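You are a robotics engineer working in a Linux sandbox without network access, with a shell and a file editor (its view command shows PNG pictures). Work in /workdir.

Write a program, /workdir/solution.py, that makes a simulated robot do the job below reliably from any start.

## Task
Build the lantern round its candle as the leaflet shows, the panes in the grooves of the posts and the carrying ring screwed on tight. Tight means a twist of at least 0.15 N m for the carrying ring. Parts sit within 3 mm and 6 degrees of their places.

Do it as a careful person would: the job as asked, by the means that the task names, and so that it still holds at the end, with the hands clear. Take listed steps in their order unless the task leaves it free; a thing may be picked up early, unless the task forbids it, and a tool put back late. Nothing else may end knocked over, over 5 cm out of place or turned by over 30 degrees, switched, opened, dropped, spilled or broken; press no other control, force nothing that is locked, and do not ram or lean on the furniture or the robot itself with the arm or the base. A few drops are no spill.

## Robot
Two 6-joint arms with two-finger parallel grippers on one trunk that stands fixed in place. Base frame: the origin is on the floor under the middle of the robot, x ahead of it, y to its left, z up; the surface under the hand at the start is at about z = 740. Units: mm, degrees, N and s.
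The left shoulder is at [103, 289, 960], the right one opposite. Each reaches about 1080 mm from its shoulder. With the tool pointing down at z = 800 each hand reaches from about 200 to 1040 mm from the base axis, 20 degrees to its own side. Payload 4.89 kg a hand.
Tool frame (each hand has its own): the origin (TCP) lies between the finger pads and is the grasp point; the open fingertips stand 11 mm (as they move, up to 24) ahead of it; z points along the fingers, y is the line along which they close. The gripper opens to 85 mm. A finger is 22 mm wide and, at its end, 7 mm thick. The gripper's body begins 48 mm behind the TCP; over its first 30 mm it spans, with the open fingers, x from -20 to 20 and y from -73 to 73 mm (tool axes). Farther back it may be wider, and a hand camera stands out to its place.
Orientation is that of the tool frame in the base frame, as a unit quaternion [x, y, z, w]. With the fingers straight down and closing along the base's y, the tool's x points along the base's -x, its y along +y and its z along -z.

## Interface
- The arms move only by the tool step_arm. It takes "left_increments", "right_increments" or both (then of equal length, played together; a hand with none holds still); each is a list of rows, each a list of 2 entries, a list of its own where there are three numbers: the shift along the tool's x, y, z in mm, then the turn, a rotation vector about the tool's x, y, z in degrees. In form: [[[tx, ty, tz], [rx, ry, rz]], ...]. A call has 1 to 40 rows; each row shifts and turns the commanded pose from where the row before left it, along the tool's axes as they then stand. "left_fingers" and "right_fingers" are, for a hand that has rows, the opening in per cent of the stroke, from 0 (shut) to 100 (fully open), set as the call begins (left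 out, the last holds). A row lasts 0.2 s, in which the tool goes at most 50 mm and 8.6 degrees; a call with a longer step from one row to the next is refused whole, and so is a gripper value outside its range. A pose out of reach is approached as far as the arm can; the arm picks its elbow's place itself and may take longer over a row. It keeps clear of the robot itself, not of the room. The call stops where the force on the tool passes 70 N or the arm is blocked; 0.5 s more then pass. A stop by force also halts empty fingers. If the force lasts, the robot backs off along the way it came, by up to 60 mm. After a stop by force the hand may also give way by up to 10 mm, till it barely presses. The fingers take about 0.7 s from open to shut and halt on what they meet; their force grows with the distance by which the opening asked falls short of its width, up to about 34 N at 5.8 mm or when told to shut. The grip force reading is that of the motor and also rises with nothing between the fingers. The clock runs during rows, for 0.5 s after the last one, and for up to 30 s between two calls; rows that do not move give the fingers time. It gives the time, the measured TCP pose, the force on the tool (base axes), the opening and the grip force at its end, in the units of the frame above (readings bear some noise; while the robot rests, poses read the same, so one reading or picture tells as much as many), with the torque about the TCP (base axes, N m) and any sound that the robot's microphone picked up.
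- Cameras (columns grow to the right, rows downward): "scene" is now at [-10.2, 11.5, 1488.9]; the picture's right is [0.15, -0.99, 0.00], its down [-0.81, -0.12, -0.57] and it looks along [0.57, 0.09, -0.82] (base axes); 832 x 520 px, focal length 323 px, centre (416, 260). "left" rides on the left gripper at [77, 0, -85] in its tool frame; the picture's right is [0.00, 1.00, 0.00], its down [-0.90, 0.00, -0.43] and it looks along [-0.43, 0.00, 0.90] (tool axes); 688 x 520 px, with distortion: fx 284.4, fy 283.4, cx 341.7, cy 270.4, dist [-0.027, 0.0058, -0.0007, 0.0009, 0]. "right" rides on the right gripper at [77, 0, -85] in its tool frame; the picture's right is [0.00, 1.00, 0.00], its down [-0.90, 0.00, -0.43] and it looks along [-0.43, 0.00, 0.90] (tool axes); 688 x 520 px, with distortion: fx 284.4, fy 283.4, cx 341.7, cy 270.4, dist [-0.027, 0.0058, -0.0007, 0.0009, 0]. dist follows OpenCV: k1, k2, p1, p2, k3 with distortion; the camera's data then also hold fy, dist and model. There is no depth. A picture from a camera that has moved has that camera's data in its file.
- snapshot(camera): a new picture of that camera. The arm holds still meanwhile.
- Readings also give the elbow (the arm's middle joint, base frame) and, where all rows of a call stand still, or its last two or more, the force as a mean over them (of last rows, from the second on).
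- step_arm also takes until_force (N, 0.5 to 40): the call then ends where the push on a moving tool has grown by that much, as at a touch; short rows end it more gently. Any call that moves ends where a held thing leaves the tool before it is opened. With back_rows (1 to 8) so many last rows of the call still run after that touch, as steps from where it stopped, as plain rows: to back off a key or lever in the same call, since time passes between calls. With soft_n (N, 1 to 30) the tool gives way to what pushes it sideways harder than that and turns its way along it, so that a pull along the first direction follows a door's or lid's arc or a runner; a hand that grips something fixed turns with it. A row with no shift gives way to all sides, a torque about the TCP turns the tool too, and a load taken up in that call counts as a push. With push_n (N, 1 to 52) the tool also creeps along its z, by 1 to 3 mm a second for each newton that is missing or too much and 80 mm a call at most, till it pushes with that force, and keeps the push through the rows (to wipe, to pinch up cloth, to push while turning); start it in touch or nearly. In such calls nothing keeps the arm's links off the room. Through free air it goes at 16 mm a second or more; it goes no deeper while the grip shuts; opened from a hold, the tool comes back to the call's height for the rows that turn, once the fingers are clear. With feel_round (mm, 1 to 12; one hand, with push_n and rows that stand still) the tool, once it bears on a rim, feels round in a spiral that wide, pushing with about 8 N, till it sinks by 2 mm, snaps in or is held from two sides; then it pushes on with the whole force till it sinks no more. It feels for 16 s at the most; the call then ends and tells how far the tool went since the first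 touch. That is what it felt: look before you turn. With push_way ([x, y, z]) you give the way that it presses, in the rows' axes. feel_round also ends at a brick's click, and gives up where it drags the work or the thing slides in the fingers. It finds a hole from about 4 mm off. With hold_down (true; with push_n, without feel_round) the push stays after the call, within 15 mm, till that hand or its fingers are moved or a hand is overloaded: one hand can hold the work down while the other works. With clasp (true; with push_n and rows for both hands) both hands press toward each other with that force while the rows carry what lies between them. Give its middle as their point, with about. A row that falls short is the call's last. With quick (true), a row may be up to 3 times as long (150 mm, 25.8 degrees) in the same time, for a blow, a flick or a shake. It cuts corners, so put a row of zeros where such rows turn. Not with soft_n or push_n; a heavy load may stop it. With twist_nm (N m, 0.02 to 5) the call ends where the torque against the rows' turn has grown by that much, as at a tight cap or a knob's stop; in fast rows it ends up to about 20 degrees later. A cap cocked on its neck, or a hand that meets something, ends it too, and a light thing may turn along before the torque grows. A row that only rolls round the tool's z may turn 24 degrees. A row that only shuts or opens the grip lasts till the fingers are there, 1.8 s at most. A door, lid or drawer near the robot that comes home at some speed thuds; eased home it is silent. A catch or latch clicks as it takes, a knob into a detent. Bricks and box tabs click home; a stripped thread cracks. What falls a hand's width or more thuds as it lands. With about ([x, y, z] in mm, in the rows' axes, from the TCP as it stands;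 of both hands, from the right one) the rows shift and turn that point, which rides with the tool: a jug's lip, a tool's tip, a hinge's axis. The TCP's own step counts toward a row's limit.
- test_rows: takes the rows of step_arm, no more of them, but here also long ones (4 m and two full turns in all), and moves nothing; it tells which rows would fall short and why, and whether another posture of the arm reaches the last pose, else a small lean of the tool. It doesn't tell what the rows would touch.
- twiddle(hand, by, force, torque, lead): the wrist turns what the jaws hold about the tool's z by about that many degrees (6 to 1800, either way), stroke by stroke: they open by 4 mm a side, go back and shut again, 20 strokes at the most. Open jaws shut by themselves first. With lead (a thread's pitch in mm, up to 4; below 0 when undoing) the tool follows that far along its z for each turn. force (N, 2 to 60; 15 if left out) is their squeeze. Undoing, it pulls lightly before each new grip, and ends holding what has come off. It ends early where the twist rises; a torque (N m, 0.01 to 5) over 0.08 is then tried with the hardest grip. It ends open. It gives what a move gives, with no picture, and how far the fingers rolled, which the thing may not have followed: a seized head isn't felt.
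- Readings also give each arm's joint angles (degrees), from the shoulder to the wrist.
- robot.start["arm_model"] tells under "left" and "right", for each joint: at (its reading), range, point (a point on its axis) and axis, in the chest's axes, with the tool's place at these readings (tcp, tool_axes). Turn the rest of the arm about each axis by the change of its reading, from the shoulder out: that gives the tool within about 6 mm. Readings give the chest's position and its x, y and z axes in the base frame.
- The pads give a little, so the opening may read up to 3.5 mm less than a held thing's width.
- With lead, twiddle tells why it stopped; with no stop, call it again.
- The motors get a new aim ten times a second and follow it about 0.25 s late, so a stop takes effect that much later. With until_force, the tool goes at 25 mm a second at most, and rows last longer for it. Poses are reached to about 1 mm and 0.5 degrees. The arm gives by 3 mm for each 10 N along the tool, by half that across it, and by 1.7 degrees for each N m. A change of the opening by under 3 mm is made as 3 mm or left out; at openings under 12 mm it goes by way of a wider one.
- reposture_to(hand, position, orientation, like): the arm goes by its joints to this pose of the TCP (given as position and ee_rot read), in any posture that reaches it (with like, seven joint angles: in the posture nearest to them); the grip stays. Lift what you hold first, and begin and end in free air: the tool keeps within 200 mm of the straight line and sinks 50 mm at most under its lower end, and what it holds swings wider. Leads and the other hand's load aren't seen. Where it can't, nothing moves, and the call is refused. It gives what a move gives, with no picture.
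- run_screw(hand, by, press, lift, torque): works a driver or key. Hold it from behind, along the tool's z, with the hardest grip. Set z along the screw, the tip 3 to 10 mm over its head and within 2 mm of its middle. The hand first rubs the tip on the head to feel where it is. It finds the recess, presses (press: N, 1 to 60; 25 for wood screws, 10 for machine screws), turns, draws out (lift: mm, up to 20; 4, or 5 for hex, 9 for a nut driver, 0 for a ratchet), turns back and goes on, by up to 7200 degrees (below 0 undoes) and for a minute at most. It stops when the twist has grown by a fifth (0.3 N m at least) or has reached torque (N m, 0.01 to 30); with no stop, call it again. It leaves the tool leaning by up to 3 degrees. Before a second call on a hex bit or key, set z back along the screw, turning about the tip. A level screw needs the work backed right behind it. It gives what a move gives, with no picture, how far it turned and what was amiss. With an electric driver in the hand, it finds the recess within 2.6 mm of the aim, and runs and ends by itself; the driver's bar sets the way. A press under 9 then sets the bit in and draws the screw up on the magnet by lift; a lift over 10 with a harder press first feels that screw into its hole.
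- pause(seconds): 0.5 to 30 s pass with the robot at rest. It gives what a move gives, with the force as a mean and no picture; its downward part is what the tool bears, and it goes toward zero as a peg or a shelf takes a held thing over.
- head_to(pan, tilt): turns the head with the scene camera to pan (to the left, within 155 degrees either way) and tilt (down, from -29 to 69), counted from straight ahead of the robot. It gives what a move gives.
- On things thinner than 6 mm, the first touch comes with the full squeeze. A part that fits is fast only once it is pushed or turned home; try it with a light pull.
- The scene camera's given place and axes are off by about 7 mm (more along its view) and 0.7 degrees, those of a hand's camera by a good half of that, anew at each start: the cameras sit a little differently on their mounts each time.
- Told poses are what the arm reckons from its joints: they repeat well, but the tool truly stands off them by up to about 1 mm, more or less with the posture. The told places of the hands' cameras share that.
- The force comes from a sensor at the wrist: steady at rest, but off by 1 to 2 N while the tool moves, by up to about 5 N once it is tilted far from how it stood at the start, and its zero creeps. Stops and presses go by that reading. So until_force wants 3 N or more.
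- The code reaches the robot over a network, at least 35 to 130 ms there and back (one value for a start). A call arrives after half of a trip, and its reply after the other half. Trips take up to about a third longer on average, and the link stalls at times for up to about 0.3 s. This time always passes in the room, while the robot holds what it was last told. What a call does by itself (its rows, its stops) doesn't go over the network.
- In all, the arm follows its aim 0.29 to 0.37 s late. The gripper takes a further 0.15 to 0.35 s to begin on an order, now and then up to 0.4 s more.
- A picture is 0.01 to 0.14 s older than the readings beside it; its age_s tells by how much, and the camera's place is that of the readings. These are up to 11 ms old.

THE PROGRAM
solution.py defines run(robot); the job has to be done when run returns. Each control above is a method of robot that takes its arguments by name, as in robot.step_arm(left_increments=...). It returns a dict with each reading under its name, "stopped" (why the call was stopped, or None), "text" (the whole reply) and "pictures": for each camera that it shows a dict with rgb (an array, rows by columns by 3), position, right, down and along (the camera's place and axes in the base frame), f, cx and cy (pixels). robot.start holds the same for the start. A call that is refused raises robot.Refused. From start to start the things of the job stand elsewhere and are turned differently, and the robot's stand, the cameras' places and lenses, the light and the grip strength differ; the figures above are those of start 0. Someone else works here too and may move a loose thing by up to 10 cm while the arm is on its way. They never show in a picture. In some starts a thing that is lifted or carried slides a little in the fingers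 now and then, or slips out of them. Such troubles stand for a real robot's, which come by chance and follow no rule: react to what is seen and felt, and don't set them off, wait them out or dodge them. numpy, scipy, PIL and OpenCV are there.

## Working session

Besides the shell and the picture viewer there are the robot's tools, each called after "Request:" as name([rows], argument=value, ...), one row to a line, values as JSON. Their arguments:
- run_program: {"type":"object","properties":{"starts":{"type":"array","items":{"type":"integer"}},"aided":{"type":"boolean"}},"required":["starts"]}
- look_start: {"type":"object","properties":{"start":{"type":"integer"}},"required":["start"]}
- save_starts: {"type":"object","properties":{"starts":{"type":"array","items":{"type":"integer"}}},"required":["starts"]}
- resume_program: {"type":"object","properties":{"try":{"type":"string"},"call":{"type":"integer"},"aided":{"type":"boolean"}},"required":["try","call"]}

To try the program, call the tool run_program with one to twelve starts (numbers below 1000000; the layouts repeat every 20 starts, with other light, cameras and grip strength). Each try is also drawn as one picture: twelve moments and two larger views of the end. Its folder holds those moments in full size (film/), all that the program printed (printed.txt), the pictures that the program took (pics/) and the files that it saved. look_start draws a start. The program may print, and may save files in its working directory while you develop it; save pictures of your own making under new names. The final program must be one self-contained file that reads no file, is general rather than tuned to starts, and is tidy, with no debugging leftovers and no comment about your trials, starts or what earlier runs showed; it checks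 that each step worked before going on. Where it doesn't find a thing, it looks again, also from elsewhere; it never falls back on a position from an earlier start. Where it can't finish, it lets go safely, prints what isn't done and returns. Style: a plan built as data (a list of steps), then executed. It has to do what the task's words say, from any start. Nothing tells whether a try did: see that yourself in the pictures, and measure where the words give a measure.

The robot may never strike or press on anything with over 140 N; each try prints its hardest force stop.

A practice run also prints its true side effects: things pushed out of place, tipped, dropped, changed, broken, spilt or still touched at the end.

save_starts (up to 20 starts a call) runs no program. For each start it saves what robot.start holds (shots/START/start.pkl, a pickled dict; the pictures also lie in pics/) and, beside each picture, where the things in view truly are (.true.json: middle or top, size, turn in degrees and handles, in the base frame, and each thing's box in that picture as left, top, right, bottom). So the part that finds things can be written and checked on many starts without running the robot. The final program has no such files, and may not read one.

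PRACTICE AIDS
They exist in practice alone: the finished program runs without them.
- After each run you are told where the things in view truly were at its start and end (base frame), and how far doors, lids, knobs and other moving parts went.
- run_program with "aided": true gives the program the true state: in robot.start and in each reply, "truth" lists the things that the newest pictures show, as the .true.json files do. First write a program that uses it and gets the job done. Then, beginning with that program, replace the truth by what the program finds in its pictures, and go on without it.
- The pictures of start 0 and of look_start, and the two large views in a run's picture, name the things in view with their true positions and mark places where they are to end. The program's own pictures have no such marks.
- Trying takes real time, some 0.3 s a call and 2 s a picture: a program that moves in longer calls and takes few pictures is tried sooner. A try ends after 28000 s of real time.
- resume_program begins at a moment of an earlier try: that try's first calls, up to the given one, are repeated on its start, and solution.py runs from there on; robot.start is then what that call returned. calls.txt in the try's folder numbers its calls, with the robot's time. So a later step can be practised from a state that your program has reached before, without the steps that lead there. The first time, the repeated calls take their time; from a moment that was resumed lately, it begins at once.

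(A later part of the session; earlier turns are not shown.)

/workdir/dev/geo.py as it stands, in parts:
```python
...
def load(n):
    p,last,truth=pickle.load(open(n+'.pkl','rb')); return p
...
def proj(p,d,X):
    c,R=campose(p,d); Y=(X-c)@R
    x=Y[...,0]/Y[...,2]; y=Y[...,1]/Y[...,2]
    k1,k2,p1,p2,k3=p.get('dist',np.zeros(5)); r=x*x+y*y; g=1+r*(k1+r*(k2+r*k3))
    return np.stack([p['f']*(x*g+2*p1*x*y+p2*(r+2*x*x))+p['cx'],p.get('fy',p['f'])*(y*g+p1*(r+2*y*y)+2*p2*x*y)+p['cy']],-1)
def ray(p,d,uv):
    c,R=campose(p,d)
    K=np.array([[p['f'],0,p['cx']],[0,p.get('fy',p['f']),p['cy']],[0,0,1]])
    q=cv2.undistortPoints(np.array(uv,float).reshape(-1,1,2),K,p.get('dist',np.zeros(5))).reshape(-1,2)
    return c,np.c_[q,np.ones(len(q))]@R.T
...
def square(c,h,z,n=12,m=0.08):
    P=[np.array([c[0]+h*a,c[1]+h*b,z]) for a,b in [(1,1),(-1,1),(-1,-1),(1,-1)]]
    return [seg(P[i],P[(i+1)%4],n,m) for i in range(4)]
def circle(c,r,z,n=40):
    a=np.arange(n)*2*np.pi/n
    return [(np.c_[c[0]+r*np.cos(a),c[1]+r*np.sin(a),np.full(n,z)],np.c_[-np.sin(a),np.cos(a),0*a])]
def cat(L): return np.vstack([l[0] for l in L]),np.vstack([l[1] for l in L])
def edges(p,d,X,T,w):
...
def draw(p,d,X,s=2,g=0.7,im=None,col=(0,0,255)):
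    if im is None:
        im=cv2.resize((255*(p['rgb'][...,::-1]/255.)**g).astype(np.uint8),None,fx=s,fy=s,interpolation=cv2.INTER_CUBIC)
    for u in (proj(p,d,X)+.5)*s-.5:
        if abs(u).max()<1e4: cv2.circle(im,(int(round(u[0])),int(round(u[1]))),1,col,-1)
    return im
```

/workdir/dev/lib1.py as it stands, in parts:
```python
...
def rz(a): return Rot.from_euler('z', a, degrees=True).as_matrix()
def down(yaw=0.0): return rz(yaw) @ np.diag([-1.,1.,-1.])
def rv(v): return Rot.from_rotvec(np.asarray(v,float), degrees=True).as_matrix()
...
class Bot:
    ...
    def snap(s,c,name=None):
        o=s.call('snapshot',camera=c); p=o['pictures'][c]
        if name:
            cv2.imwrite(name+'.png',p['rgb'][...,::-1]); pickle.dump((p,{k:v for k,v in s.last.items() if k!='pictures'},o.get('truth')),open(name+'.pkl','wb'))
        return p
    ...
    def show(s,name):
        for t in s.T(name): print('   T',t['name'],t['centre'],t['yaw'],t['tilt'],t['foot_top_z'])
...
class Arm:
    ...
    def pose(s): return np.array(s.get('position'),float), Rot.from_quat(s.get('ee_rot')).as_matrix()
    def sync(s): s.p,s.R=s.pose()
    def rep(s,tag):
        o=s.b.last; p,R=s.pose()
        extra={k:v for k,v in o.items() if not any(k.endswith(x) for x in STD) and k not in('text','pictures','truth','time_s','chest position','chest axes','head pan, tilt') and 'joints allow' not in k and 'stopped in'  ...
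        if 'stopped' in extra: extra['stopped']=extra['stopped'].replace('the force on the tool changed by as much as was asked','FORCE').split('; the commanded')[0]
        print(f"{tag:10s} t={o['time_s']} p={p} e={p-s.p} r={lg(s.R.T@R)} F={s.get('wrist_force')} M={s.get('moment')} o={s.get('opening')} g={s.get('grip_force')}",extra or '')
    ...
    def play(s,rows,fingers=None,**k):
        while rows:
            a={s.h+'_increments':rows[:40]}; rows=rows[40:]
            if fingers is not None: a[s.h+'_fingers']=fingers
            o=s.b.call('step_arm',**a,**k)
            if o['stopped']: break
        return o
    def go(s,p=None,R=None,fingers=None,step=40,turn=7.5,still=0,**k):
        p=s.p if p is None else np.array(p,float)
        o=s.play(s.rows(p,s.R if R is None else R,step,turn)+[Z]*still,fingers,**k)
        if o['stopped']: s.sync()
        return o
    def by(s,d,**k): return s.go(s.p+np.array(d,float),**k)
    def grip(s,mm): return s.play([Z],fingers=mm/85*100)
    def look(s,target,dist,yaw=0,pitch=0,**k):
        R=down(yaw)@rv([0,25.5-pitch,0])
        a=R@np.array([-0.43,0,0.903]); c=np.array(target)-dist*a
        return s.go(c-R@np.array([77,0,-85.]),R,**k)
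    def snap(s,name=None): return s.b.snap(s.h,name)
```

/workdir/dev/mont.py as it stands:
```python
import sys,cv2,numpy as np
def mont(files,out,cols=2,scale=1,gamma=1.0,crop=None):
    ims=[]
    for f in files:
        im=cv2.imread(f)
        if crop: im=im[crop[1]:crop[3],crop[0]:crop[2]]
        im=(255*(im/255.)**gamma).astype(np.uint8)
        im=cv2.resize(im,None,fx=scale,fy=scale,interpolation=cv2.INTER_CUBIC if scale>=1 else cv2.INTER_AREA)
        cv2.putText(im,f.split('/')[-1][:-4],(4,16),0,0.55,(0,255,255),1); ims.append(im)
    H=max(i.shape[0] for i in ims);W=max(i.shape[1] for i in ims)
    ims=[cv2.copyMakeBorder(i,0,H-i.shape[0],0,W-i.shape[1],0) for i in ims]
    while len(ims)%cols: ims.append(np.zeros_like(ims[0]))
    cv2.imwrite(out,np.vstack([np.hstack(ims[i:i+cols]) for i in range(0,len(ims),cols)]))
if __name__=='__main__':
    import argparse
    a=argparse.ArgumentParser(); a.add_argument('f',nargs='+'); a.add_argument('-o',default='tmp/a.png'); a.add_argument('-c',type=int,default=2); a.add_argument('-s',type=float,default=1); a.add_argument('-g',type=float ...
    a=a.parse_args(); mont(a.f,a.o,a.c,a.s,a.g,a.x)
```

Request:
run_program(starts=[1], aided=true)

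```text
start 1: the program ran to its end; ended at 221 s after 119 calls; force stops 0; side effects: none; picture: runs/008_start1/film.png
truly, at the start (base frame, mm): battery candle middle [424.0, 113.0, 784.0], turned 165.0 degrees; corner post middle [417.0, 347.0, 838.0], turned -110.0 degrees; corner post middle [401.0, 302.0, 838.0], turned -110.0 degrees; corner post middle [384.0, 257.0, 838.0], turned -110.0 degrees; corner post middle [368.0, 211.0, 838.0], turned -110.0 degrees; framed pane middle [559.0, 340.0, 818.0], turned -8.0 degrees; framed pane middle [553.0, 302.0, 818.0], turned -8.0 degrees; framed pane middle [546.0, 253.0, 818.0], turned -8.0 degrees; framed pane middle [541.0, 215.0, 818.0], turned -8.0 degrees; lantern roof middle [523.0, -196.0, 778.0], turned 163.0 degrees; vent hood middle [374.0, -108.0, 745.0], turned -171.0 degrees; carrying ring middle [378.0, -261.0, 748.0], turned 125.0 degrees; lantern base middle [540.0, 50.0, 757.0], turned -90.0 degrees; pane holder middle [550.0, 278.0, 752.0], turned -98.0 degrees; leaflet middle [810.0, -168.0, 873.0], turned -98.0 degrees; post holder middle [393.0, 279.0, 754.0], turned -110.0 degrees
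truly, at the end (base frame, mm): battery candle middle [540.0, 51.0, 811.0], turned 165.0 degrees; corner post middle [490.0, 100.0, 836.0], turned 0.0 degrees; corner post middle [688.0, 101.0, 748.0], turned 172.0 degrees; corner post middle [490.0, -1.0, 836.0], turned 0.0 degrees; corner post middle [590.0, 0.0, 836.0], turned 0.0 degrees; framed pane middle [590.0, 51.0, 836.0], turned -90.0 degrees; framed pane middle [539.0, 100.0, 836.0], turned 0.0 degrees; framed pane middle [490.0, 50.0, 836.0], turned -90.0 degrees; framed pane middle [541.0, -1.0, 836.0], turned 0.0 degrees; lantern roof middle [523.0, -196.0, 778.0], turned 163.0 degrees; vent hood middle [374.0, -108.0, 745.0], turned -171.0 degrees; carrying ring middle [378.0, -261.0, 748.0], turned 125.0 degrees; lantern base middle [540.0, 50.0, 757.0], turned -90.0 degrees; leaflet middle [810.0, -168.0, 873.0], turned -98.0 degrees; pane holder middle [550.0, 278.0, 752.0], turned -98.0 degrees; post holder middle [393.0, 279.0, 754.0], turned -110.0 degrees
.25  0.37] r=[0.04 0.19 0.27] F=[-0.6, 1.2, 1.0] M=[-0.16, -0.09, 0.03] o=4.1 g=17.1 
lift       t=170.2 p=[545.9 248.3 908.6] e=[0.09 0.1  0.8 ] r=[0.16 0.19 0.27] F=[-0.1, 0.9, -0.2] M=[-0.14, -0.02, 0.0] o=4.1 g=17.3 
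over       t=174.8 p=[ 490.6   50.3 1064.8] e=[ 0.6  0.3 -0.2] r=[0.08 0.08 0.  ] F=[-0.2, 0.5, -1.1] M=[-0.07, -0.03, 0.0] o=4.1 g=17.3 
   T framed pane [590.0, 51.0, 836.0] -90.0 0 [766.0, 905.0]
   T framed pane [553.0, 303.0, 818.0] -8.0 3 [748.0, 887.0]
   T framed pane [491.0, 50.0, 999.0] -90.0 0 [930.0, 1069.0]
   T framed pane [541.0, -1.0, 836.0] 0.0 0 [766.0, 905.0]
enter      t=178.2 p=[ 490.7   50.1 1029.9] e=[ 0.7  0.1 -0.1] r=[ 0.08  0.08 -0.16] F=[-0.5, 0.3, -0.2] M=[-0.05, -0.07, 0.03] o=4.1 g=17.2 
down       t=184.6 p=[490.3  49.8 901. ] e=[0. 0. 0.] r=[0. 0. 0.] F=[-0.5, 0.6, 1.1] M=[-0.1, -0.11, 0.02] o=4.1 g=17.5 {'stopped': 'stopped in row 27 (left hand): FORCE'}
pre        t=193.0 p=[555.1 306.8 883.3] e=[1.09 0.25 0.47] r=[0.11 0.38 0.48] F=[0.0, 0.4, 0.1] M=[-0.06, -0.01, 0.01] o=16.8 g=0.0 
grip       t=194.4 p=[555.  306.8 883.2] e=[0.99 0.25 0.37] r=[0.23 0.37 0.37] F=[-0.1, 0.1, 0.3] M=[-0.13, -0.01, 0.07] o=4.1 g=17.8 
lift       t=196.3 p=[555.5 307.7 908.2] e=[ 1.31 -0.1   0.4 ] r=[0.11 0.38 0.48] F=[-1.0, 0.0, -0.8] M=[0.01, -0.16, -0.01] o=4.1 g=17.7 
over       t=199.9 p=[ 540.7  100.  1065.3] e=[0.7 0.  0.3] r=[-0.11  0.23  0.23] F=[-0.5, 0.8, -0.5] M=[-0.13, -0.06, 0.0] o=4.1 g=17.5 
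   T framed pane [590.0, 51.0, 836.0] -90.0 0 [766.0, 905.0]
   T framed pane [539.0, 100.0, 1000.0] 0.0 0 [930.0, 1069.0]
   T framed pane [490.0, 50.0, 836.0] -90.0 0 [766.0, 905.0]
   T framed pane [541.0, -1.0, 836.0] 0.0 0 [766.0, 905.0]
enter      t=203.3 p=[ 540.5   99.8 1030.7] e=[ 0.5 -0.2  0.7] r=[0.11 0.23 0.23] F=[-0.7, 0.4, -0.3] M=[-0.06, -0.11, 0.02] o=4.1 g=17.6 
down       t=209.7 p=[540.9  99.9 901.4] e=[0. 0. 0.] r=[0. 0. 0.] F=[-0.4, 0.4, 1.4] M=[-0.05, -0.13, 0.02] o=4.1 g=17.8 {'stopped': 'stopped in row 27 (left hand): FORCE'}
   T framed pane [590.0, 51.0, 836.0] -90.0 0 [766.0, 905.0]
   T framed pane [539.0, 100.0, 836.0] 0.0 0 [766.0, 905.0]
   T framed pane [490.0, 50.0, 836.0] -90.0 0 [766.0, 905.0]
   T framed pane [541.0, -1.0, 836.0] 0.0 0 [766.0, 905.0]
   T corner post [490.0, 100.0, 836.0] 0.0 0 [754.0, 918.0]
   T corner post [688.0, 101.0, 748.0] 172.0 90 [740.0, 756.0]
   T corner post [490.0, -1.0, 836.0] 0.0 0 [754.0, 918.0]
   T corner post [590.0, 0.0, 836.0] 0.0 0 [754.0, 918.0]
```

```bash
cd /workdir; R=runs/008_start1; grep -v "   T" $R/printed.txt | cut -c1-200 | head -28; python3 dev/mont.py $R/{p3r,p4,n0a,n0b,n0r,n5}.png -g 0.7 -c 3 -s 0.9
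```

```text
over       t=9.0 p=[539.8  50.2 845.1] e=[-0.2  0.2  0.1] r=[ 0.25 -0.07 -0.15] F=[-0.4, 0.0, -1.7] M=[-0.01, -0.06, 0.0] o=49.1 g=20.1 
down       t=11.4 p=[540.5  50.6 826.5] e=[0. 0. 0.] r=[0. 0. 0.] F=[0.2, -0.1, 0.3] M=[0.03, 0.0, 0.01] o=49.1 g=21.1 {'stopped': 'stopped in row 9 (right hand): FORCE'}
lift       t=28.2 p=[367.6 212.  904.4] e=[-0.49  0.49 -0.6 ] r=[-0.04  0.25  0.14] F=[-0.2, 0.3, -0.6] M=[-0.05, -0.03, -0.03] o=16.0 g=20.9 
over       t=35.5 p=[589.3   0.6 899.3] e=[-0.7  0.6 -0.7] r=[-0.11  0.23  0.23] F=[-0.3, 0.4, -0.2] M=[-0.05, -0.05, 0.01] o=16.0 g=21.5 
down       t=38.3 p=[589.9   0.  882.3] e=[-0.1  0.   2.3] r=[-0.11  0.23  0.23] F=[-0.6, 0.5, 5.5] M=[0.01, -0.02, 0.01] o=16.0 g=20.7 
lift       t=49.7 p=[383.9 256.6 904.6] e=[-0.46 -0.07 -0.4 ] r=[-0.09 -0.07  0.14] F=[-0.8, 0.8, -0.4] M=[-0.12, -0.12, -0.02] o=16.0 g=20.7 
over       t=57.0 p=[489.5  -0.2 900.1] e=[-0.5 -0.2  0.1] r=[0.   0.23 0.11] F=[-0.4, 0.5, -0.7] M=[-0.08, -0.05, 0.02] o=16.0 g=21.2 
down       t=60.3 p=[490.   -0.2 882.7] e=[0. 0. 0.] r=[0. 0. 0.] F=[0.0, 0.1, 0.9] M=[-0.03, -0.06, 0.02] o=16.0 g=21.0 {'stopped': 'stopped in row 10 (left hand): FORCE'}
lift       t=71.5 p=[399.3 301.8 905. ] e=[-1.34 -0.03  0.  ] r=[-0.22 -0.29 -0.02] F=[-0.6, 0.9, -0.8] M=[-0.13, -0.08, -0.02] o=16.0 g=20.8 
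over       t=78.8 p=[589.2 100.2 900.1] e=[-0.8  0.2  0.1] r=[0.11 0.   0.  ] F=[-0.6, 0.7, -1.2] M=[-0.11, -0.08, 0.02] o=16.0 g=20.5 
down       t=80.7 p=[589.2 100.5 895.1] e=[0. 0. 0.] r=[0. 0. 0.] F=[0.3, 0.1, 0.8] M=[0.0, -0.06, 0.01] o=16.0 g=20.8 {'stopped': 'stopped in row 6 (left hand): FORCE'}
lift       t=91.7 p=[415.7 346.2 904.9] e=[-1.21 -0.79 -0.1 ] r=[-0.23  0.12 -0.12] F=[-0.5, 0.7, -1.4] M=[-0.09, -0.09, -0.01] o=16.0 g=21.3 
over       t=99.0 p=[489.5 100.2 900.2] e=[-0.5  0.2  0.2] r=[ 0.   -0.23 -0.11] F=[-0.4, 0.4, -0.8] M=[-0.05, -0.07, 0.02] o=16.0 g=20.9 
down       t=101.8 p=[490.3  99.7 883.3] e=[ 0.3 -0.3  3.3] r=[ 0.   -0.34 -0.11] F=[-0.5, 1.0, 6.6] M=[-0.04, -0.02, 0.01] o=16.0 g=20.7 
pre        t=115.7 p=[541.  219.2 883. ] e=[-0.77 -0.21  0.17] r=[-0.15 -0.08 -0.19] F=[-0.8, 0.1, 0.4] M=[-0.01, -0.11, 0.02] o=16.4 g=0.0 
grip       t=117.1 p=[541.  219.2 882.9] e=[-0.77 -0.21  0.07] r=[ 0.08 -0.1  -0.19] F=[-1.0, 0.3, 0.4] M=[-0.06, -0.13, 0.01] o=4.1 g=17.6 
lift       t=119.1 p=[542.1 220.7 908.5] e=[0.16 0.04 0.7 ] r=[-0.15 -0.08 -0.19] F=[-0.7, 0.5, -0.9] M=[-0.05, -0.1, 0.0] o=4.1 g=17.7 
over       t=122.6 p=[ 539.7   -0.9 1065.3] e=[-0.3 -0.9  0.3] r=[ 0.11 -0.34 -0.23] F=[0.0, 0.4, -0.8] M=[-0.08, 0.0, 0.0] o=4.1 g=17.5 
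enter      t=126.0 p=[ 539.9   -0.6 1030.2] e=[-0.1 -0.6  0.2] r=[ 0.11 -0.34 -0.23] F=[-1.1, 0.3, 0.3] M=[0.0, -0.14, 0.01] o=4.1 g=17.4 
down       t=132.5 p=[540.   -0.6 901. ] e=[0. 0. 0.] r=[0. 0. 0.] F=[-0.3, 1.1, 1.2] M=[-0.14, -0.13, 0.02] o=4.1 g=17.5 {'stopped': 'stopped in row 27 (left hand): FORCE'}
pre        t=140.5 p=[559.6 336.9 883.6] e=[1.37 0.31 0.77] r=[-0.06  0.32  0.27] F=[-0.6, -0.4, 0.7] M=[0.05, -0.09, 0.01] o=16.8 g=0.1 
grip       t=141.9 p=[559.6 336.8 883.6] e=[1.37 0.21 0.77] r=[-0.06  0.32  0.27] F=[-0.7, -0.3, 1.1] M=[-0.01, -0.11, 0.02] o=4.1 g=17.9 
lift       t=143.9 p=[559.5 335.8 908.4] e=[1.44 0.46 0.6 ] r=[-0.06  0.32  0.27] F=[-0.8, 0.7, -0.4] M=[-0.11, -0.11, -0.02] o=4.1 g=17.8 
over       t=148.4 p=[ 591.4   49.8 1064.5] e=[ 1.4 -0.2 -0.5] r=[0.24 0.08 0.  ] F=[-0.6, 0.9, -0.4] M=[-0.14, -0.07, 0.02] o=4.1 g=17.6 
enter      t=152.1 p=[ 591.    49.5 1029.9] e=[ 1.  -0.5 -0.1] r=[0.24 0.08 0.  ] F=[-1.1, 0.6, -0.6] M=[-0.1, -0.16, 0.02] o=4.1 g=17.7 
down       t=158.4 p=[590.7  50.3 901.8] e=[0. 0. 0.] r=[0. 0. 0.] F=[-0.3, 0.2, 1.8] M=[-0.01, -0.02, 0.03] o=4.1 g=17.8 {'stopped': 'stopped in row 27 (left hand): FORCE'}
pre        t=166.9 p=[545.9 249.7 883.3] e=[-0.09  0.25  0.47] r=[0.04 0.19 0.27] F=[-0.7, 1.1, 1.0] M=[-0.16, -0.12, 0.01] o=16.8 g=0.1 
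grip       t=168.3 p=[545.8 249.7 883.2] e=[-0.19  0.25  0.37] r=[0.04 0.19 0.27] F=[-0.6, 1.2, 1.0] M=[-0.16, -0.09, 0.03] o=4.1 g=17.1 
```

View /workdir/tmp/a.png

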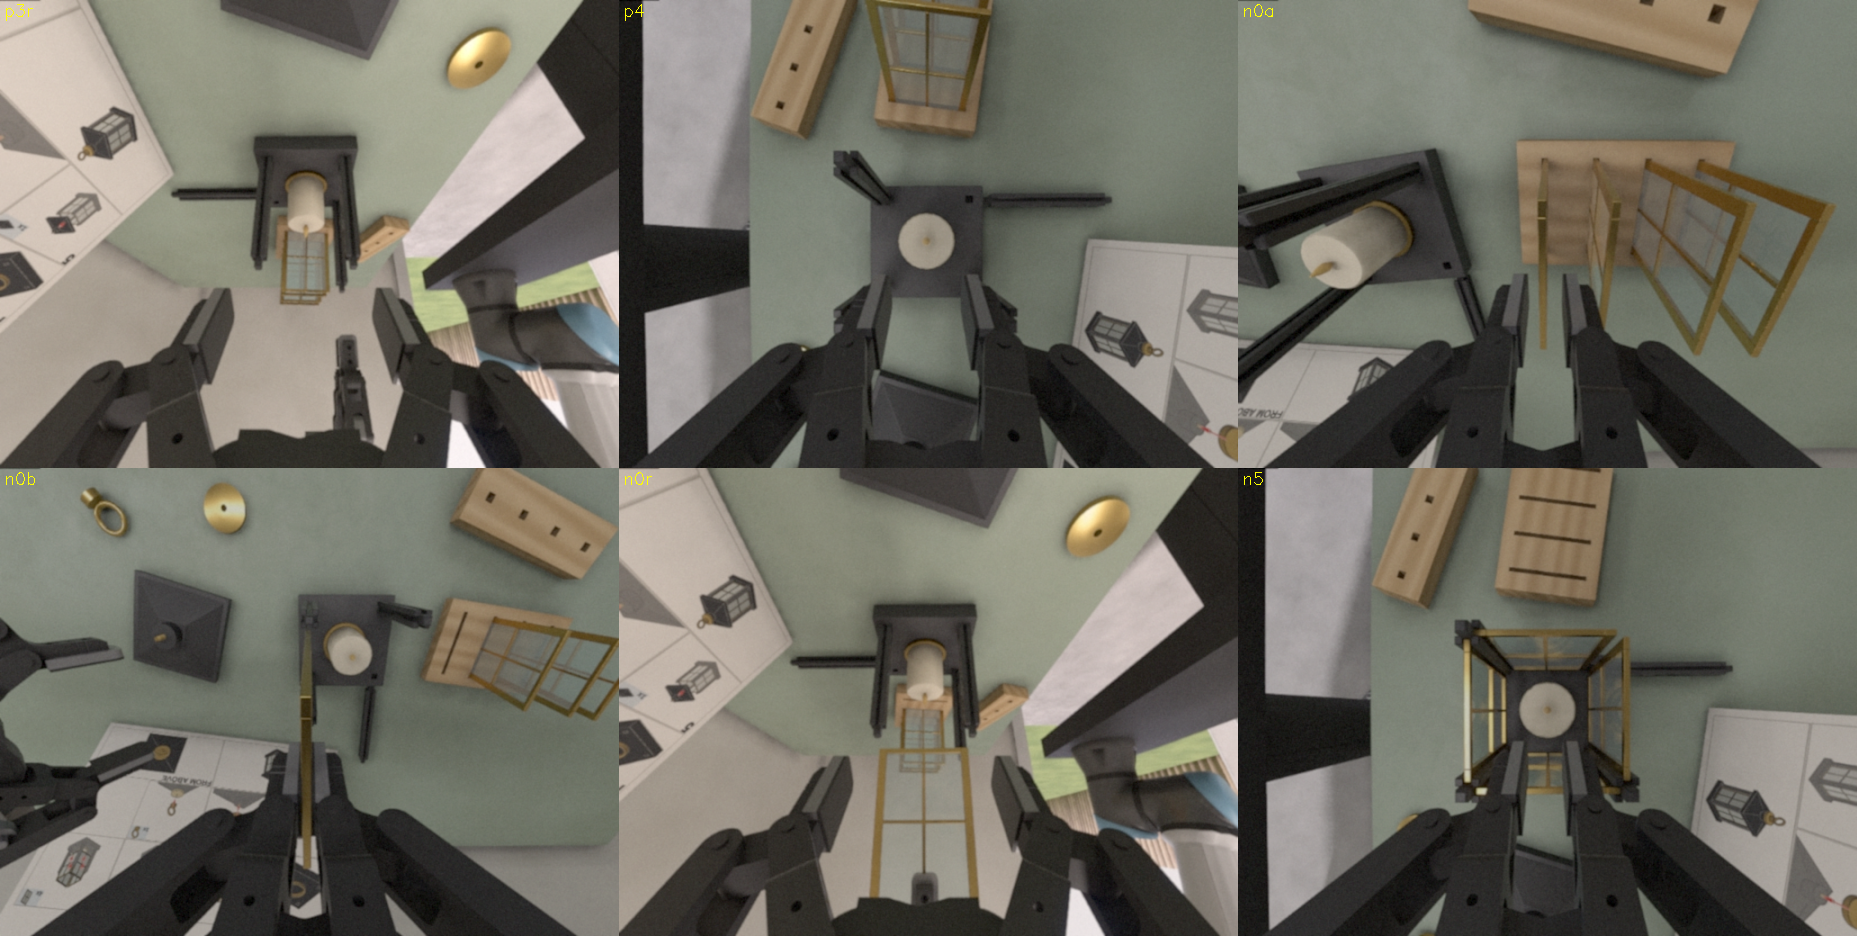

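```bash
cd /workdir; R=runs/008_start1; grep -n " 78.8 \| 80.7 " $R/calls.txt; cat > dev/e8.py <<'EOF'
def run(robot):
    b=Bot(robot); L,R=b.L,b.R
    B=np.array([540,50.])
    L.rep('start')
    o=L.play([Z]*3,push_n=8,feel_round=3); L.sync(); L.rep('feel'); print(o['text'][:0])
    R.snap('a'); b.show('corner post')
    L.grip(34); L.go([*L.p[:2],1000])
    P=np.array([417,347.]); s=(-50,50); a=-110
    L.go([*P,980],down(a),fingers=40); L.go([*P,885]); L.grip(0)
    L.by([0,0,20],step=5); L.rep('lift')
    L.go([*P,1070]); L.go([*(B+s),1070],down(0)); L.go([*(B+s+[2.5,-1.5]),900]); L.rep('over')
    o=L.go([*L.p[:2],878],until_force=4,step=2); L.rep('down')
    o=L.play([Z]*3,push_n=8,feel_round=4); L.sync(); L.rep('feel')
    R.snap('b'); b.show('corner post')
    L.grip(34); L.go([*L.p[:2],1000])
    H=np.array([550,278.]); a=-8; n=rz(a)[:2,1]
    for i,(k,lean,s,yaw) in enumerate([(-66,1,(0,-50),0),(66,-1,(50,0),-90),(-22,-1,(-50,0),-90),(22,1,(0,50),0)]):
        foot=np.array([*(H+k*n),748]); M=rz(a)@rv([-2.9*lean,0,0]); G=M@down(0); g=foot+M@[0,0,135.]
        L.go(g+[0,0,100],G,fingers=20); L.go(g,step=20); L.grip(0)
        L.go(g+M@[0,0,25],step=5); L.go(L.p+[0,0,160],down(a)); L.go([*(B+s),1065],down(yaw))
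        L.go([*(B+s),1030],until_force=5,step=3); L.rep('enter')
        if L.pose()[0][2]>1033: return
        L.go([*(B+s),895],until_force=8,step=5); L.rep('down'); L.grip(17); L.go([*L.p[:2],1000])
    R.snap('n4r'); b.show('framed pane'); b.show('corner post')
    L.go([500,400,1050],down(0))
    R.go([450,-250,1000],down(0))
    c=np.array([523,-196.])
    R.go([*c,950],down(-17),fingers=70); R.go([*c,830]); R.snap('r0'); R.go([*c,800],until_force=4,step=3); R.rep('roof touch'); R.snap('r1')
EOF
cat dev/lib1.py dev/e8.py > solution.py
```

```text
37:37 78.8 s step_arm
38:38 80.7 s step_arm
```

```bash
cd /workdir; cat > tmp/t2.py <<'EOF'
import sys; sys.path.insert(0,'dev')
from geo import *
np.set_printoptions(suppress=True,precision=2,linewidth=200)
R='runs/003_start0/'
d=np.array([3.3,1.17,-3.59,-0.21,0.48,0.39])
V=[load(R+n) for n in ['roof0','roof1']]
def tri(obs):
    A=np.zeros((3,3));b=np.zeros(3)
    for p,uv in obs:
        c,r=ray(p,d,[uv]); r=r[0]/np.linalg.norm(r[0]); M=np.eye(3)-np.outer(r,r); A+=M; b+=M@c
    return np.linalg.solve(A,b)
def model(q):
    x,y,yaw,z1,h2,z2,h3,z3,r,z4=q
    L=square((0,0),66,z1,14)+square((0,0),h2,z2,14)+square((0,0),h3,z3,6)+circle((0,0),r,z4)+square((0,0),66,741,14)[2:3]
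    X,T=cat(L); M=Rot.from_euler('z',yaw,degrees=True).as_matrix()
    return X@M.T+[x,y,0],T@M.T
q=np.array([396.3,-237.7,42,753,60,753,19,783,17,798])
ims=[draw(p,d,model(q)[0],s=4,g=.5)[300:1400,750:1950] for p in V]
cv2.imwrite('tmp/a.png',cv2.resize(np.hstack(ims),None,fx=.75,fy=.75,interpolation=cv2.INTER_AREA))
EOF
python3 tmp/t2.py
```

```text
(no output)
```

View /workdir/tmp/a.png

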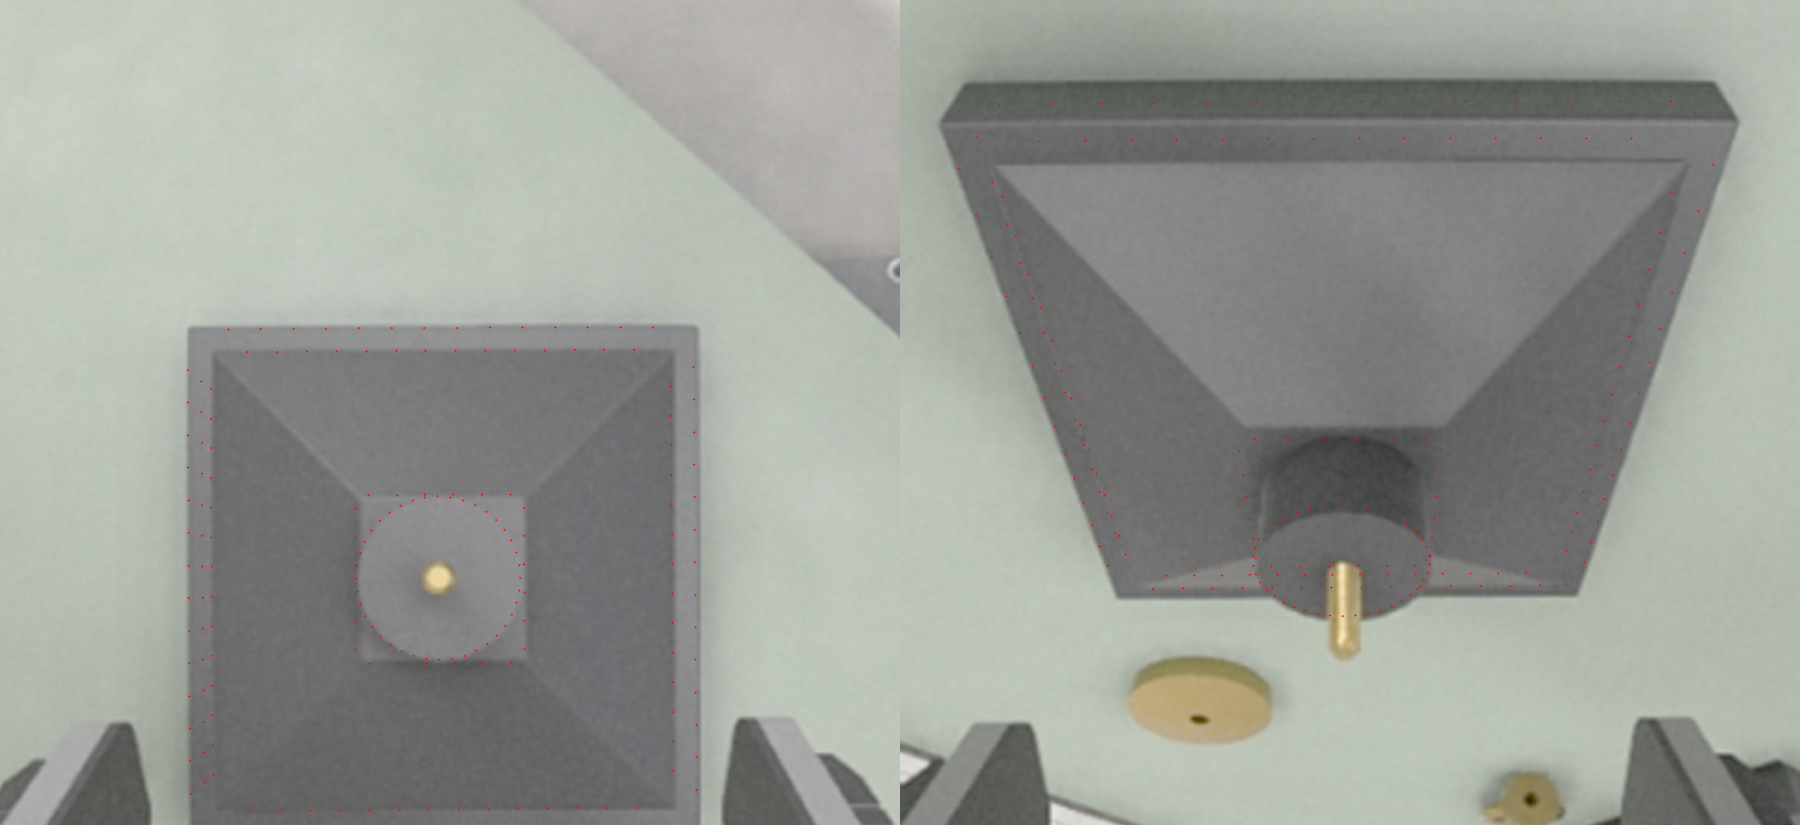

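```bash
cd /workdir; python3 - <<'EOF'
s=open('dev/e8.py').read()
s=s[:s.index("    R.go([*c,950]")]
s+='''    for i,(y,p) in enumerate([(-17,0),(-17,30),(28,50),(73,55),(118,40)]):
        R.look([*c,790],185,yaw=y,pitch=p,still=3); R.snap(f'roof{i}')
    R.go([*c,900],down(73))
'''
open('dev/e8.py','w').write(s)
EOF
cat dev/lib1.py dev/e8.py > solution.py
```

```text
(no output)
```

Request:
resume_program(try="008_start1", call=38, aided=true)

```text
start 1: the program ran to its end; ended at 259 s after 70 calls; force stops 0; side effects: none; picture: runs/009_start1/film.png
truly, at the start (base frame, mm): battery candle middle [424.0, 113.0, 784.0], turned 165.0 degrees; corner post middle [417.0, 347.0, 838.0], turned -110.0 degrees; corner post middle [401.0, 302.0, 838.0], turned -110.0 degrees; corner post middle [384.0, 257.0, 838.0], turned -110.0 degrees; corner post middle [368.0, 211.0, 838.0], turned -110.0 degrees; framed pane middle [559.0, 340.0, 818.0], turned -8.0 degrees; framed pane middle [553.0, 302.0, 818.0], turned -8.0 degrees; framed pane middle [546.0, 253.0, 818.0], turned -8.0 degrees; framed pane middle [541.0, 215.0, 818.0], turned -8.0 degrees; lantern roof middle [523.0, -196.0, 778.0], turned 163.0 degrees; vent hood middle [374.0, -108.0, 745.0], turned -171.0 degrees; carrying ring middle [378.0, -261.0, 748.0], turned 125.0 degrees; lantern base middle [540.0, 50.0, 757.0], turned -90.0 degrees; pane holder middle [550.0, 278.0, 752.0], turned -98.0 degrees; leaflet middle [810.0, -168.0, 873.0], turned -98.0 degrees; post holder middle [393.0, 279.0, 754.0], turned -110.0 degrees
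truly, at the end (base frame, mm): battery candle middle [540.0, 51.0, 811.0], turned 165.0 degrees; corner post middle [490.0, 100.0, 836.0], turned 0.0 degrees; corner post middle [680.0, 100.0, 759.0], turned 180.0 degrees; corner post middle [490.0, 0.0, 836.0], turned -1.0 degrees; corner post middle [590.0, 0.0, 836.0], turned 0.0 degrees; framed pane middle [590.0, 50.0, 836.0], turned -90.0 degrees; framed pane middle [539.0, 100.0, 836.0], turned 0.0 degrees; framed pane middle [490.0, 50.0, 836.0], turned -90.0 degrees; framed pane middle [541.0, 0.0, 836.0], turned 0.0 degrees; lantern roof middle [523.0, -196.0, 778.0], turned 163.0 degrees; vent hood middle [374.0, -108.0, 745.0], turned -171.0 degrees; carrying ring middle [378.0, -261.0, 748.0], turned 125.0 degrees; lantern base middle [540.0, 50.0, 757.0], turned -90.0 degrees; leaflet middle [810.0, -168.0, 873.0], turned -98.0 degrees; pane holder middle [550.0, 278.0, 752.0], turned -98.0 degrees; post holder middle [393.0, 279.0, 754.0], turned -110.0 degrees
7, -0.02] o=16.0 g=20.6 
over       t=117.0 p=[491.2  99.1 897.3] e=[-1.3  0.6 -2.7] r=[0.   0.69 0.57] F=[-0.4, 0.3, -0.4] M=[-0.05, -0.05, 0.01] o=16.0 g=21.3 
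down       t=119.8 p=[490.3  99.1 880.5] e=[0. 0. 0.] r=[0. 0. 0.] F=[-0.6, 0.7, 0.9] M=[-0.1, -0.14, 0.02] o=16.0 g=20.8 {'stopped': 'stopped in row 11 (left hand): FORCE'}
feel       t=137.2 p=[490.1  99.  876. ] e=[0. 0. 0.] r=[0. 0. 0.] F=[-0.5, 0.7, 7.7] M=[-0.1, -0.11, 0.01] o=16.0 g=20.7 {'the left tool went since the first touch': [-0.4, 0.1, -4.3]}
   T corner post [491.0, 99.0, 837.0] 0.0 1 [754.0, 919.0]
   T corner post [680.0, 100.0, 759.0] 180.0 99 [738.0, 780.0]
   T corner post [490.0, -1.0, 836.0] 0.0 0 [754.0, 918.0]
   T corner post [590.0, 0.0, 836.0] 0.0 0 [754.0, 918.0]
enter      t=154.1 p=[ 540.3    0.2 1027.6] e=[ 0.3  0.2 -2.4] r=[ 0.11  0.   -0.23] F=[-0.5, 0.6, -0.5] M=[-0.08, -0.05, 0.02] o=4.1 g=17.9 
down       t=160.5 p=[539.9   0.1 898. ] e=[0. 0. 0.] r=[0. 0. 0.] F=[-0.8, 0.6, 0.9] M=[-0.11, -0.12, 0.01] o=4.1 g=17.8 {'stopped': 'stopped in row 27 (left hand): FORCE'}
enter      t=178.8 p=[ 590.7   50.2 1029.8] e=[ 0.7  0.2 -0.2] r=[ 0.24 -0.08 -0.16] F=[-1.1, 0.6, 0.0] M=[-0.07, -0.16, 0.01] o=4.1 g=17.2 
down       t=185.1 p=[590.7  49.8 900.4] e=[0. 0. 0.] r=[0. 0. 0.] F=[-0.9, 0.2, 1.1] M=[-0.07, -0.13, 0.03] o=4.1 g=18.2 {'stopped': 'stopped in row 27 (left hand): FORCE'}
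enter      t=203.9 p=[ 489.7   50.3 1029.2] e=[-0.3  0.3 -0.8] r=[-0.32 -0.16 -0.32] F=[-0.9, 0.3, 0.1] M=[-0.04, -0.13, 0.02] o=4.1 g=17.6 
down       t=210.2 p=[489.9  50.8 900.7] e=[0. 0. 0.] r=[0. 0. 0.] F=[-0.9, 0.0, 1.0] M=[-0.03, -0.13, 0.0] o=4.1 g=17.8 {'stopped': 'stopped in row 27 (left hand): FORCE'}
enter      t=227.7 p=[ 540.7   98.8 1030.4] e=[ 0.7 -1.2  0.4] r=[-0.57  0.34  0.46] F=[0.0, 0.4, 0.1] M=[-0.08, -0.02, 0.02] o=4.1 g=17.8 
down       t=233.9 p=[540.8  99.5 902.1] e=[0. 0. 0.] r=[0. 0. 0.] F=[-0.7, 0.2, 0.8] M=[-0.11, -0.13, 0.03] o=4.1 g=17.1 {'stopped': 'stopped in row 27 (left hand): FORCE'}
   T framed pane [590.0, 50.0, 836.0] -90.0 0 [766.0, 905.0]
   T framed pane [539.0, 100.0, 836.0] 0.0 0 [766.0, 905.0]
   T framed pane [490.0, 50.0, 836.0] -90.0 0 [766.0, 905.0]
   T framed pane [541.0, 0.0, 836.0] 0.0 0 [766.0, 905.0]
   T corner post [490.0, 100.0, 836.0] 0.0 0 [754.0, 918.0]
   T corner post [680.0, 100.0, 759.0] 180.0 99 [738.0, 780.0]
   T corner post [490.0, 0.0, 836.0] -1.0 0 [754.0, 918.0]
   T corner post [590.0, 0.0, 836.0] 0.0 0 [754.0, 918.0]
```

```bash
cd /workdir; R=runs/009_start1; head -9 $R/printed.txt | cut -c1-420; python3 dev/mont.py $R/{a,b}.png -g 0.6 -c 2 -s 3 -x 230 120 450 340; head -3 $R/calls.txt; tail -2 $R/calls.txt
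```

```text
start      t=80.7 p=[589.1 100.3 895.2] e=[0. 0. 0.] r=[0. 0. 0.] F=[0.3, 0.1, 0.8] M=[0.0, -0.06, 0.01] o=16.0 g=20.6 {'stopped': 'stopped in row 6 (left hand): FORCE', 'arm_model': {'left': {'at': [-9.01, 8.74, 0.0, 91.79, 100.51, 89.99, -9.02], 'range': [[-170.0, 170.0], [-95.0, 112.0], [0.0, 0.0], [2.0, 164.0], [-66.0, 273.0], [-170.0, 170.0], [-175.0, 175.0]], 'point': [[60.0, 420.0, 0.0], [81.6, 283.7, 0.0], [8
feel       t=98.1 p=[586.8  99.3 891.4] e=[0. 0. 0.] r=[0. 0. 0.] F=[0.7, 0.4, 6.8] M=[-0.07, -0.03, -0.01] o=16.0 g=20.8 {'the left tool went since the first touch': [-2.4, -1.0, -3.6]}

   T corner post [417.0, 347.0, 838.0] -110.0 0 [756.0, 920.0]
   T corner post [586.0, 99.0, 848.0] 0.0 0 [766.0, 931.0]
   T corner post [490.0, -1.0, 836.0] 0.0 0 [754.0, 918.0]
   T corner post [590.0, 0.0, 836.0] 0.0 0 [754.0, 918.0]
lift       t=109.7 p=[416.7 347.5 902.5] e=[-0.3  0.5 -2.5] r=[ 0.36 -0.31  0.11] F=[-0.6, 0.4, -1.0] M=[-0.05, -0.07, -0.02] o=16.0 g=20.6 
over       t=117.0 p=[491.2  99.1 897.3] e=[-1.3  0.6 -2.7] r=[0.   0.69 0.57] F=[-0.4, 0.3, -0.4] M=[-0.05, -0.05, 0.01] o=16.0 g=21.3 
1 2.0 s step_arm
2 3.8 s step_arm
3 6.2 s step_arm
107 256.3 s snapshot
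108 258.6 s step_arm
```

View /workdir/tmp/a.png

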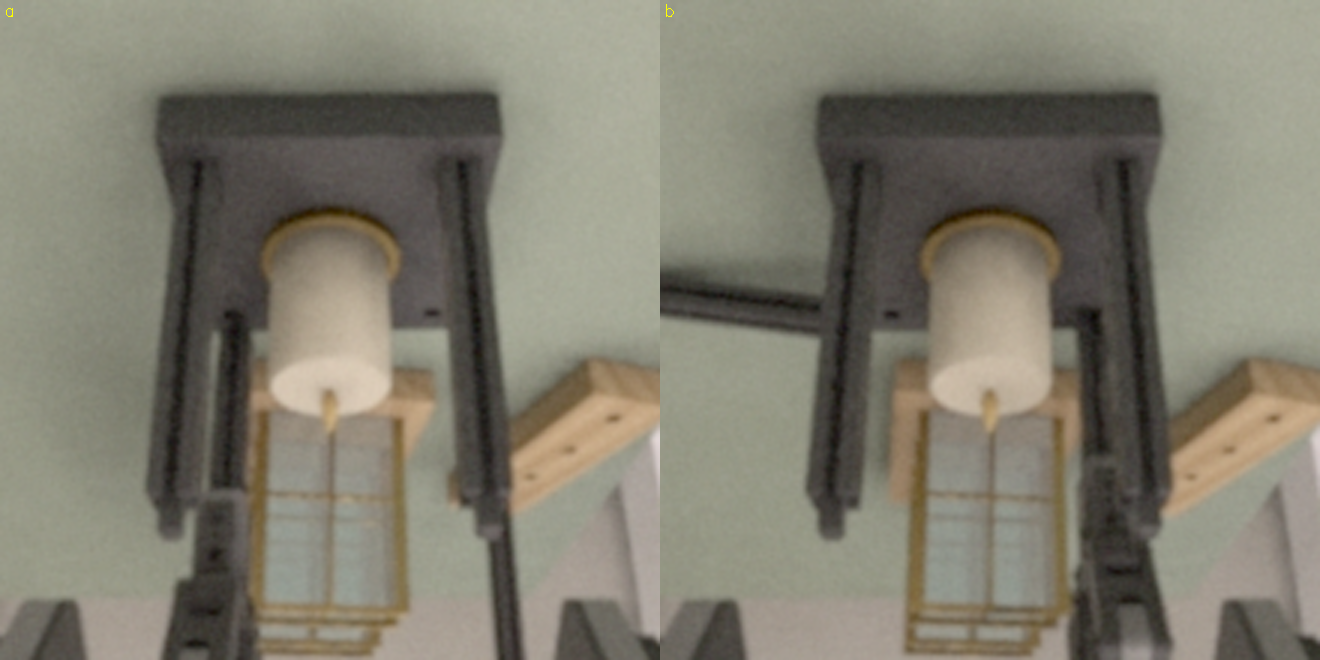

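```bash
cd /workdir; python3 - <<'EOF'
s=open('dev/lib1.py').read()
s=s.replace("'truth','time_s'","'truth','arm_model','time_s'")
s+='''
def probe(A,xy,z_free,z_end,z_ok,offs,force=3.5):
    for o in offs:
        A.go([*A.p[:2],z_free]); A.go([*(np.array(xy)+o),z_free])
        A.go([*A.p[:2],z_end],until_force=force,step=1.5); A.rep(f'probe{o}')
        if A.pose()[0][2]<z_ok: return True
OFFS=[(0,0),(1.5,0),(-1.5,0),(0,1.5),(0,-1.5),(1.5,1.5),(-1.5,1.5),(1.5,-1.5),(-1.5,-1.5)]
'''
open('dev/lib1.py','w').write(s)
s=open('dev/e8.py').read()
a=s.index("    L.rep('start')"); e=s.index("    H=np.array([550")
s=s[:a]+'''    if not probe(L,B+[50,50],898,880,886,OFFS[1:]): return
    L.grip(34); L.go([*L.p[:2],1000])
    P=np.array([417,347.]); s=(-50,50); a=-110
    L.go([*P,980],down(a),fingers=40); L.go([*P,885]); L.grip(0)
    L.go([*P,1070]); L.go([*(B+s),1070],down(0)); L.go([*(B+s),900]); L.rep('over')
    if not probe(L,B+s,898,880,886,OFFS): return
    L.grip(34); L.go([*L.p[:2],1000])
'''+s[e:]
s=s[:s.index("    for i,(y,p) in")]+'''    R.go([*c,900],down(-17),fingers=60); R.go([*c,806.5],step=20); R.rep('pre'); R.grip(0); R.rep('grip'); R.snap('r0')
    R.by([0,0,20],still=3); R.rep('lift'); R.snap('r1'); b.show('lantern roof')
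    R.go([*c,1000]); R.go([*c,1100],down(0)); 
    R.go([500,-60,1150],down(90)@rv([0,-50,0])); L.go([480,330,1000],down(-90)@rv([0,-60,0]),still=3); L.snap('under'); b.show('lantern roof')
    R.go([*B,1050],down(0)); R.go([*B,992],still=2); R.rep('over'); L.look([*B,920],250,yaw=-90,pitch=80,still=2); L.snap('r2'); R.snap('r3'); b.show('lantern roof')
'''
open('dev/e8.py','w').write(s)
EOF
cat dev/lib1.py dev/e8.py > solution.py
cat > tmp/t2.py <<'EOF'
import sys; sys.path.insert(0,'dev')
from geo import *
np.set_printoptions(suppress=True,precision=2,linewidth=200)
R='runs/009_start1/'
V=[load(R+f'roof{i}') for i in range(5)]
def model(q):
    x,y,yaw,z1,h1,h2,h3,z3,r,z4=q
    L=square((0,0),h1,z1,14)+square((0,0),h2,z1,14)+square((0,0),h3,z3,6)+circle((0,0),r,z4)
    X,T=cat(L); M=Rot.from_euler('z',yaw,degrees=True).as_matrix()
    return X@M.T+[x,y,0],T@M.T
q0=np.array([523,-196,-17,752,66,60,19.5,782,17,800, 0,0,0,0,0,0.])
q=q0.copy()
for w in (10,10,8,6,5,4,3,2,2):
    X,T=model(q[:10]); E=[edges(p,q[10:],X,T,w) for p in V]
    def res(q):
        X,T=model(q[:10])
        return np.concatenate([((proj(p,q[10:],X)-e[0])*e[1]).sum(1)[e[2]] for p,e in zip(V,E)]+[(q-q0)*(0.3 if w<5 else 10)*np.r_[.5,.5,1,1,30,3,3,1,10,1,.03,.03,.03,1,1,1]])
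    s=least_squares(res,q,loss='cauchy',f_scale=max(.3,w/6)); q=s.x
print(w,q.round(2),np.median(abs(s.fun)).round(3))
cv2.imwrite('tmp/a.png',np.hstack([draw(V[i],q[10:],model(q[:10])[0],g=.5)[200:800,400:950] for i in (0,2,3)]))
EOF
python3 tmp/t2.py
```

```text
2 [ 522.9  -195.87  -18.98  753.58   66.     66.     18.43  779.65   17.02  799.86    3.35   -1.61    0.72    0.68   -0.3     1.6 ] 0.343
```

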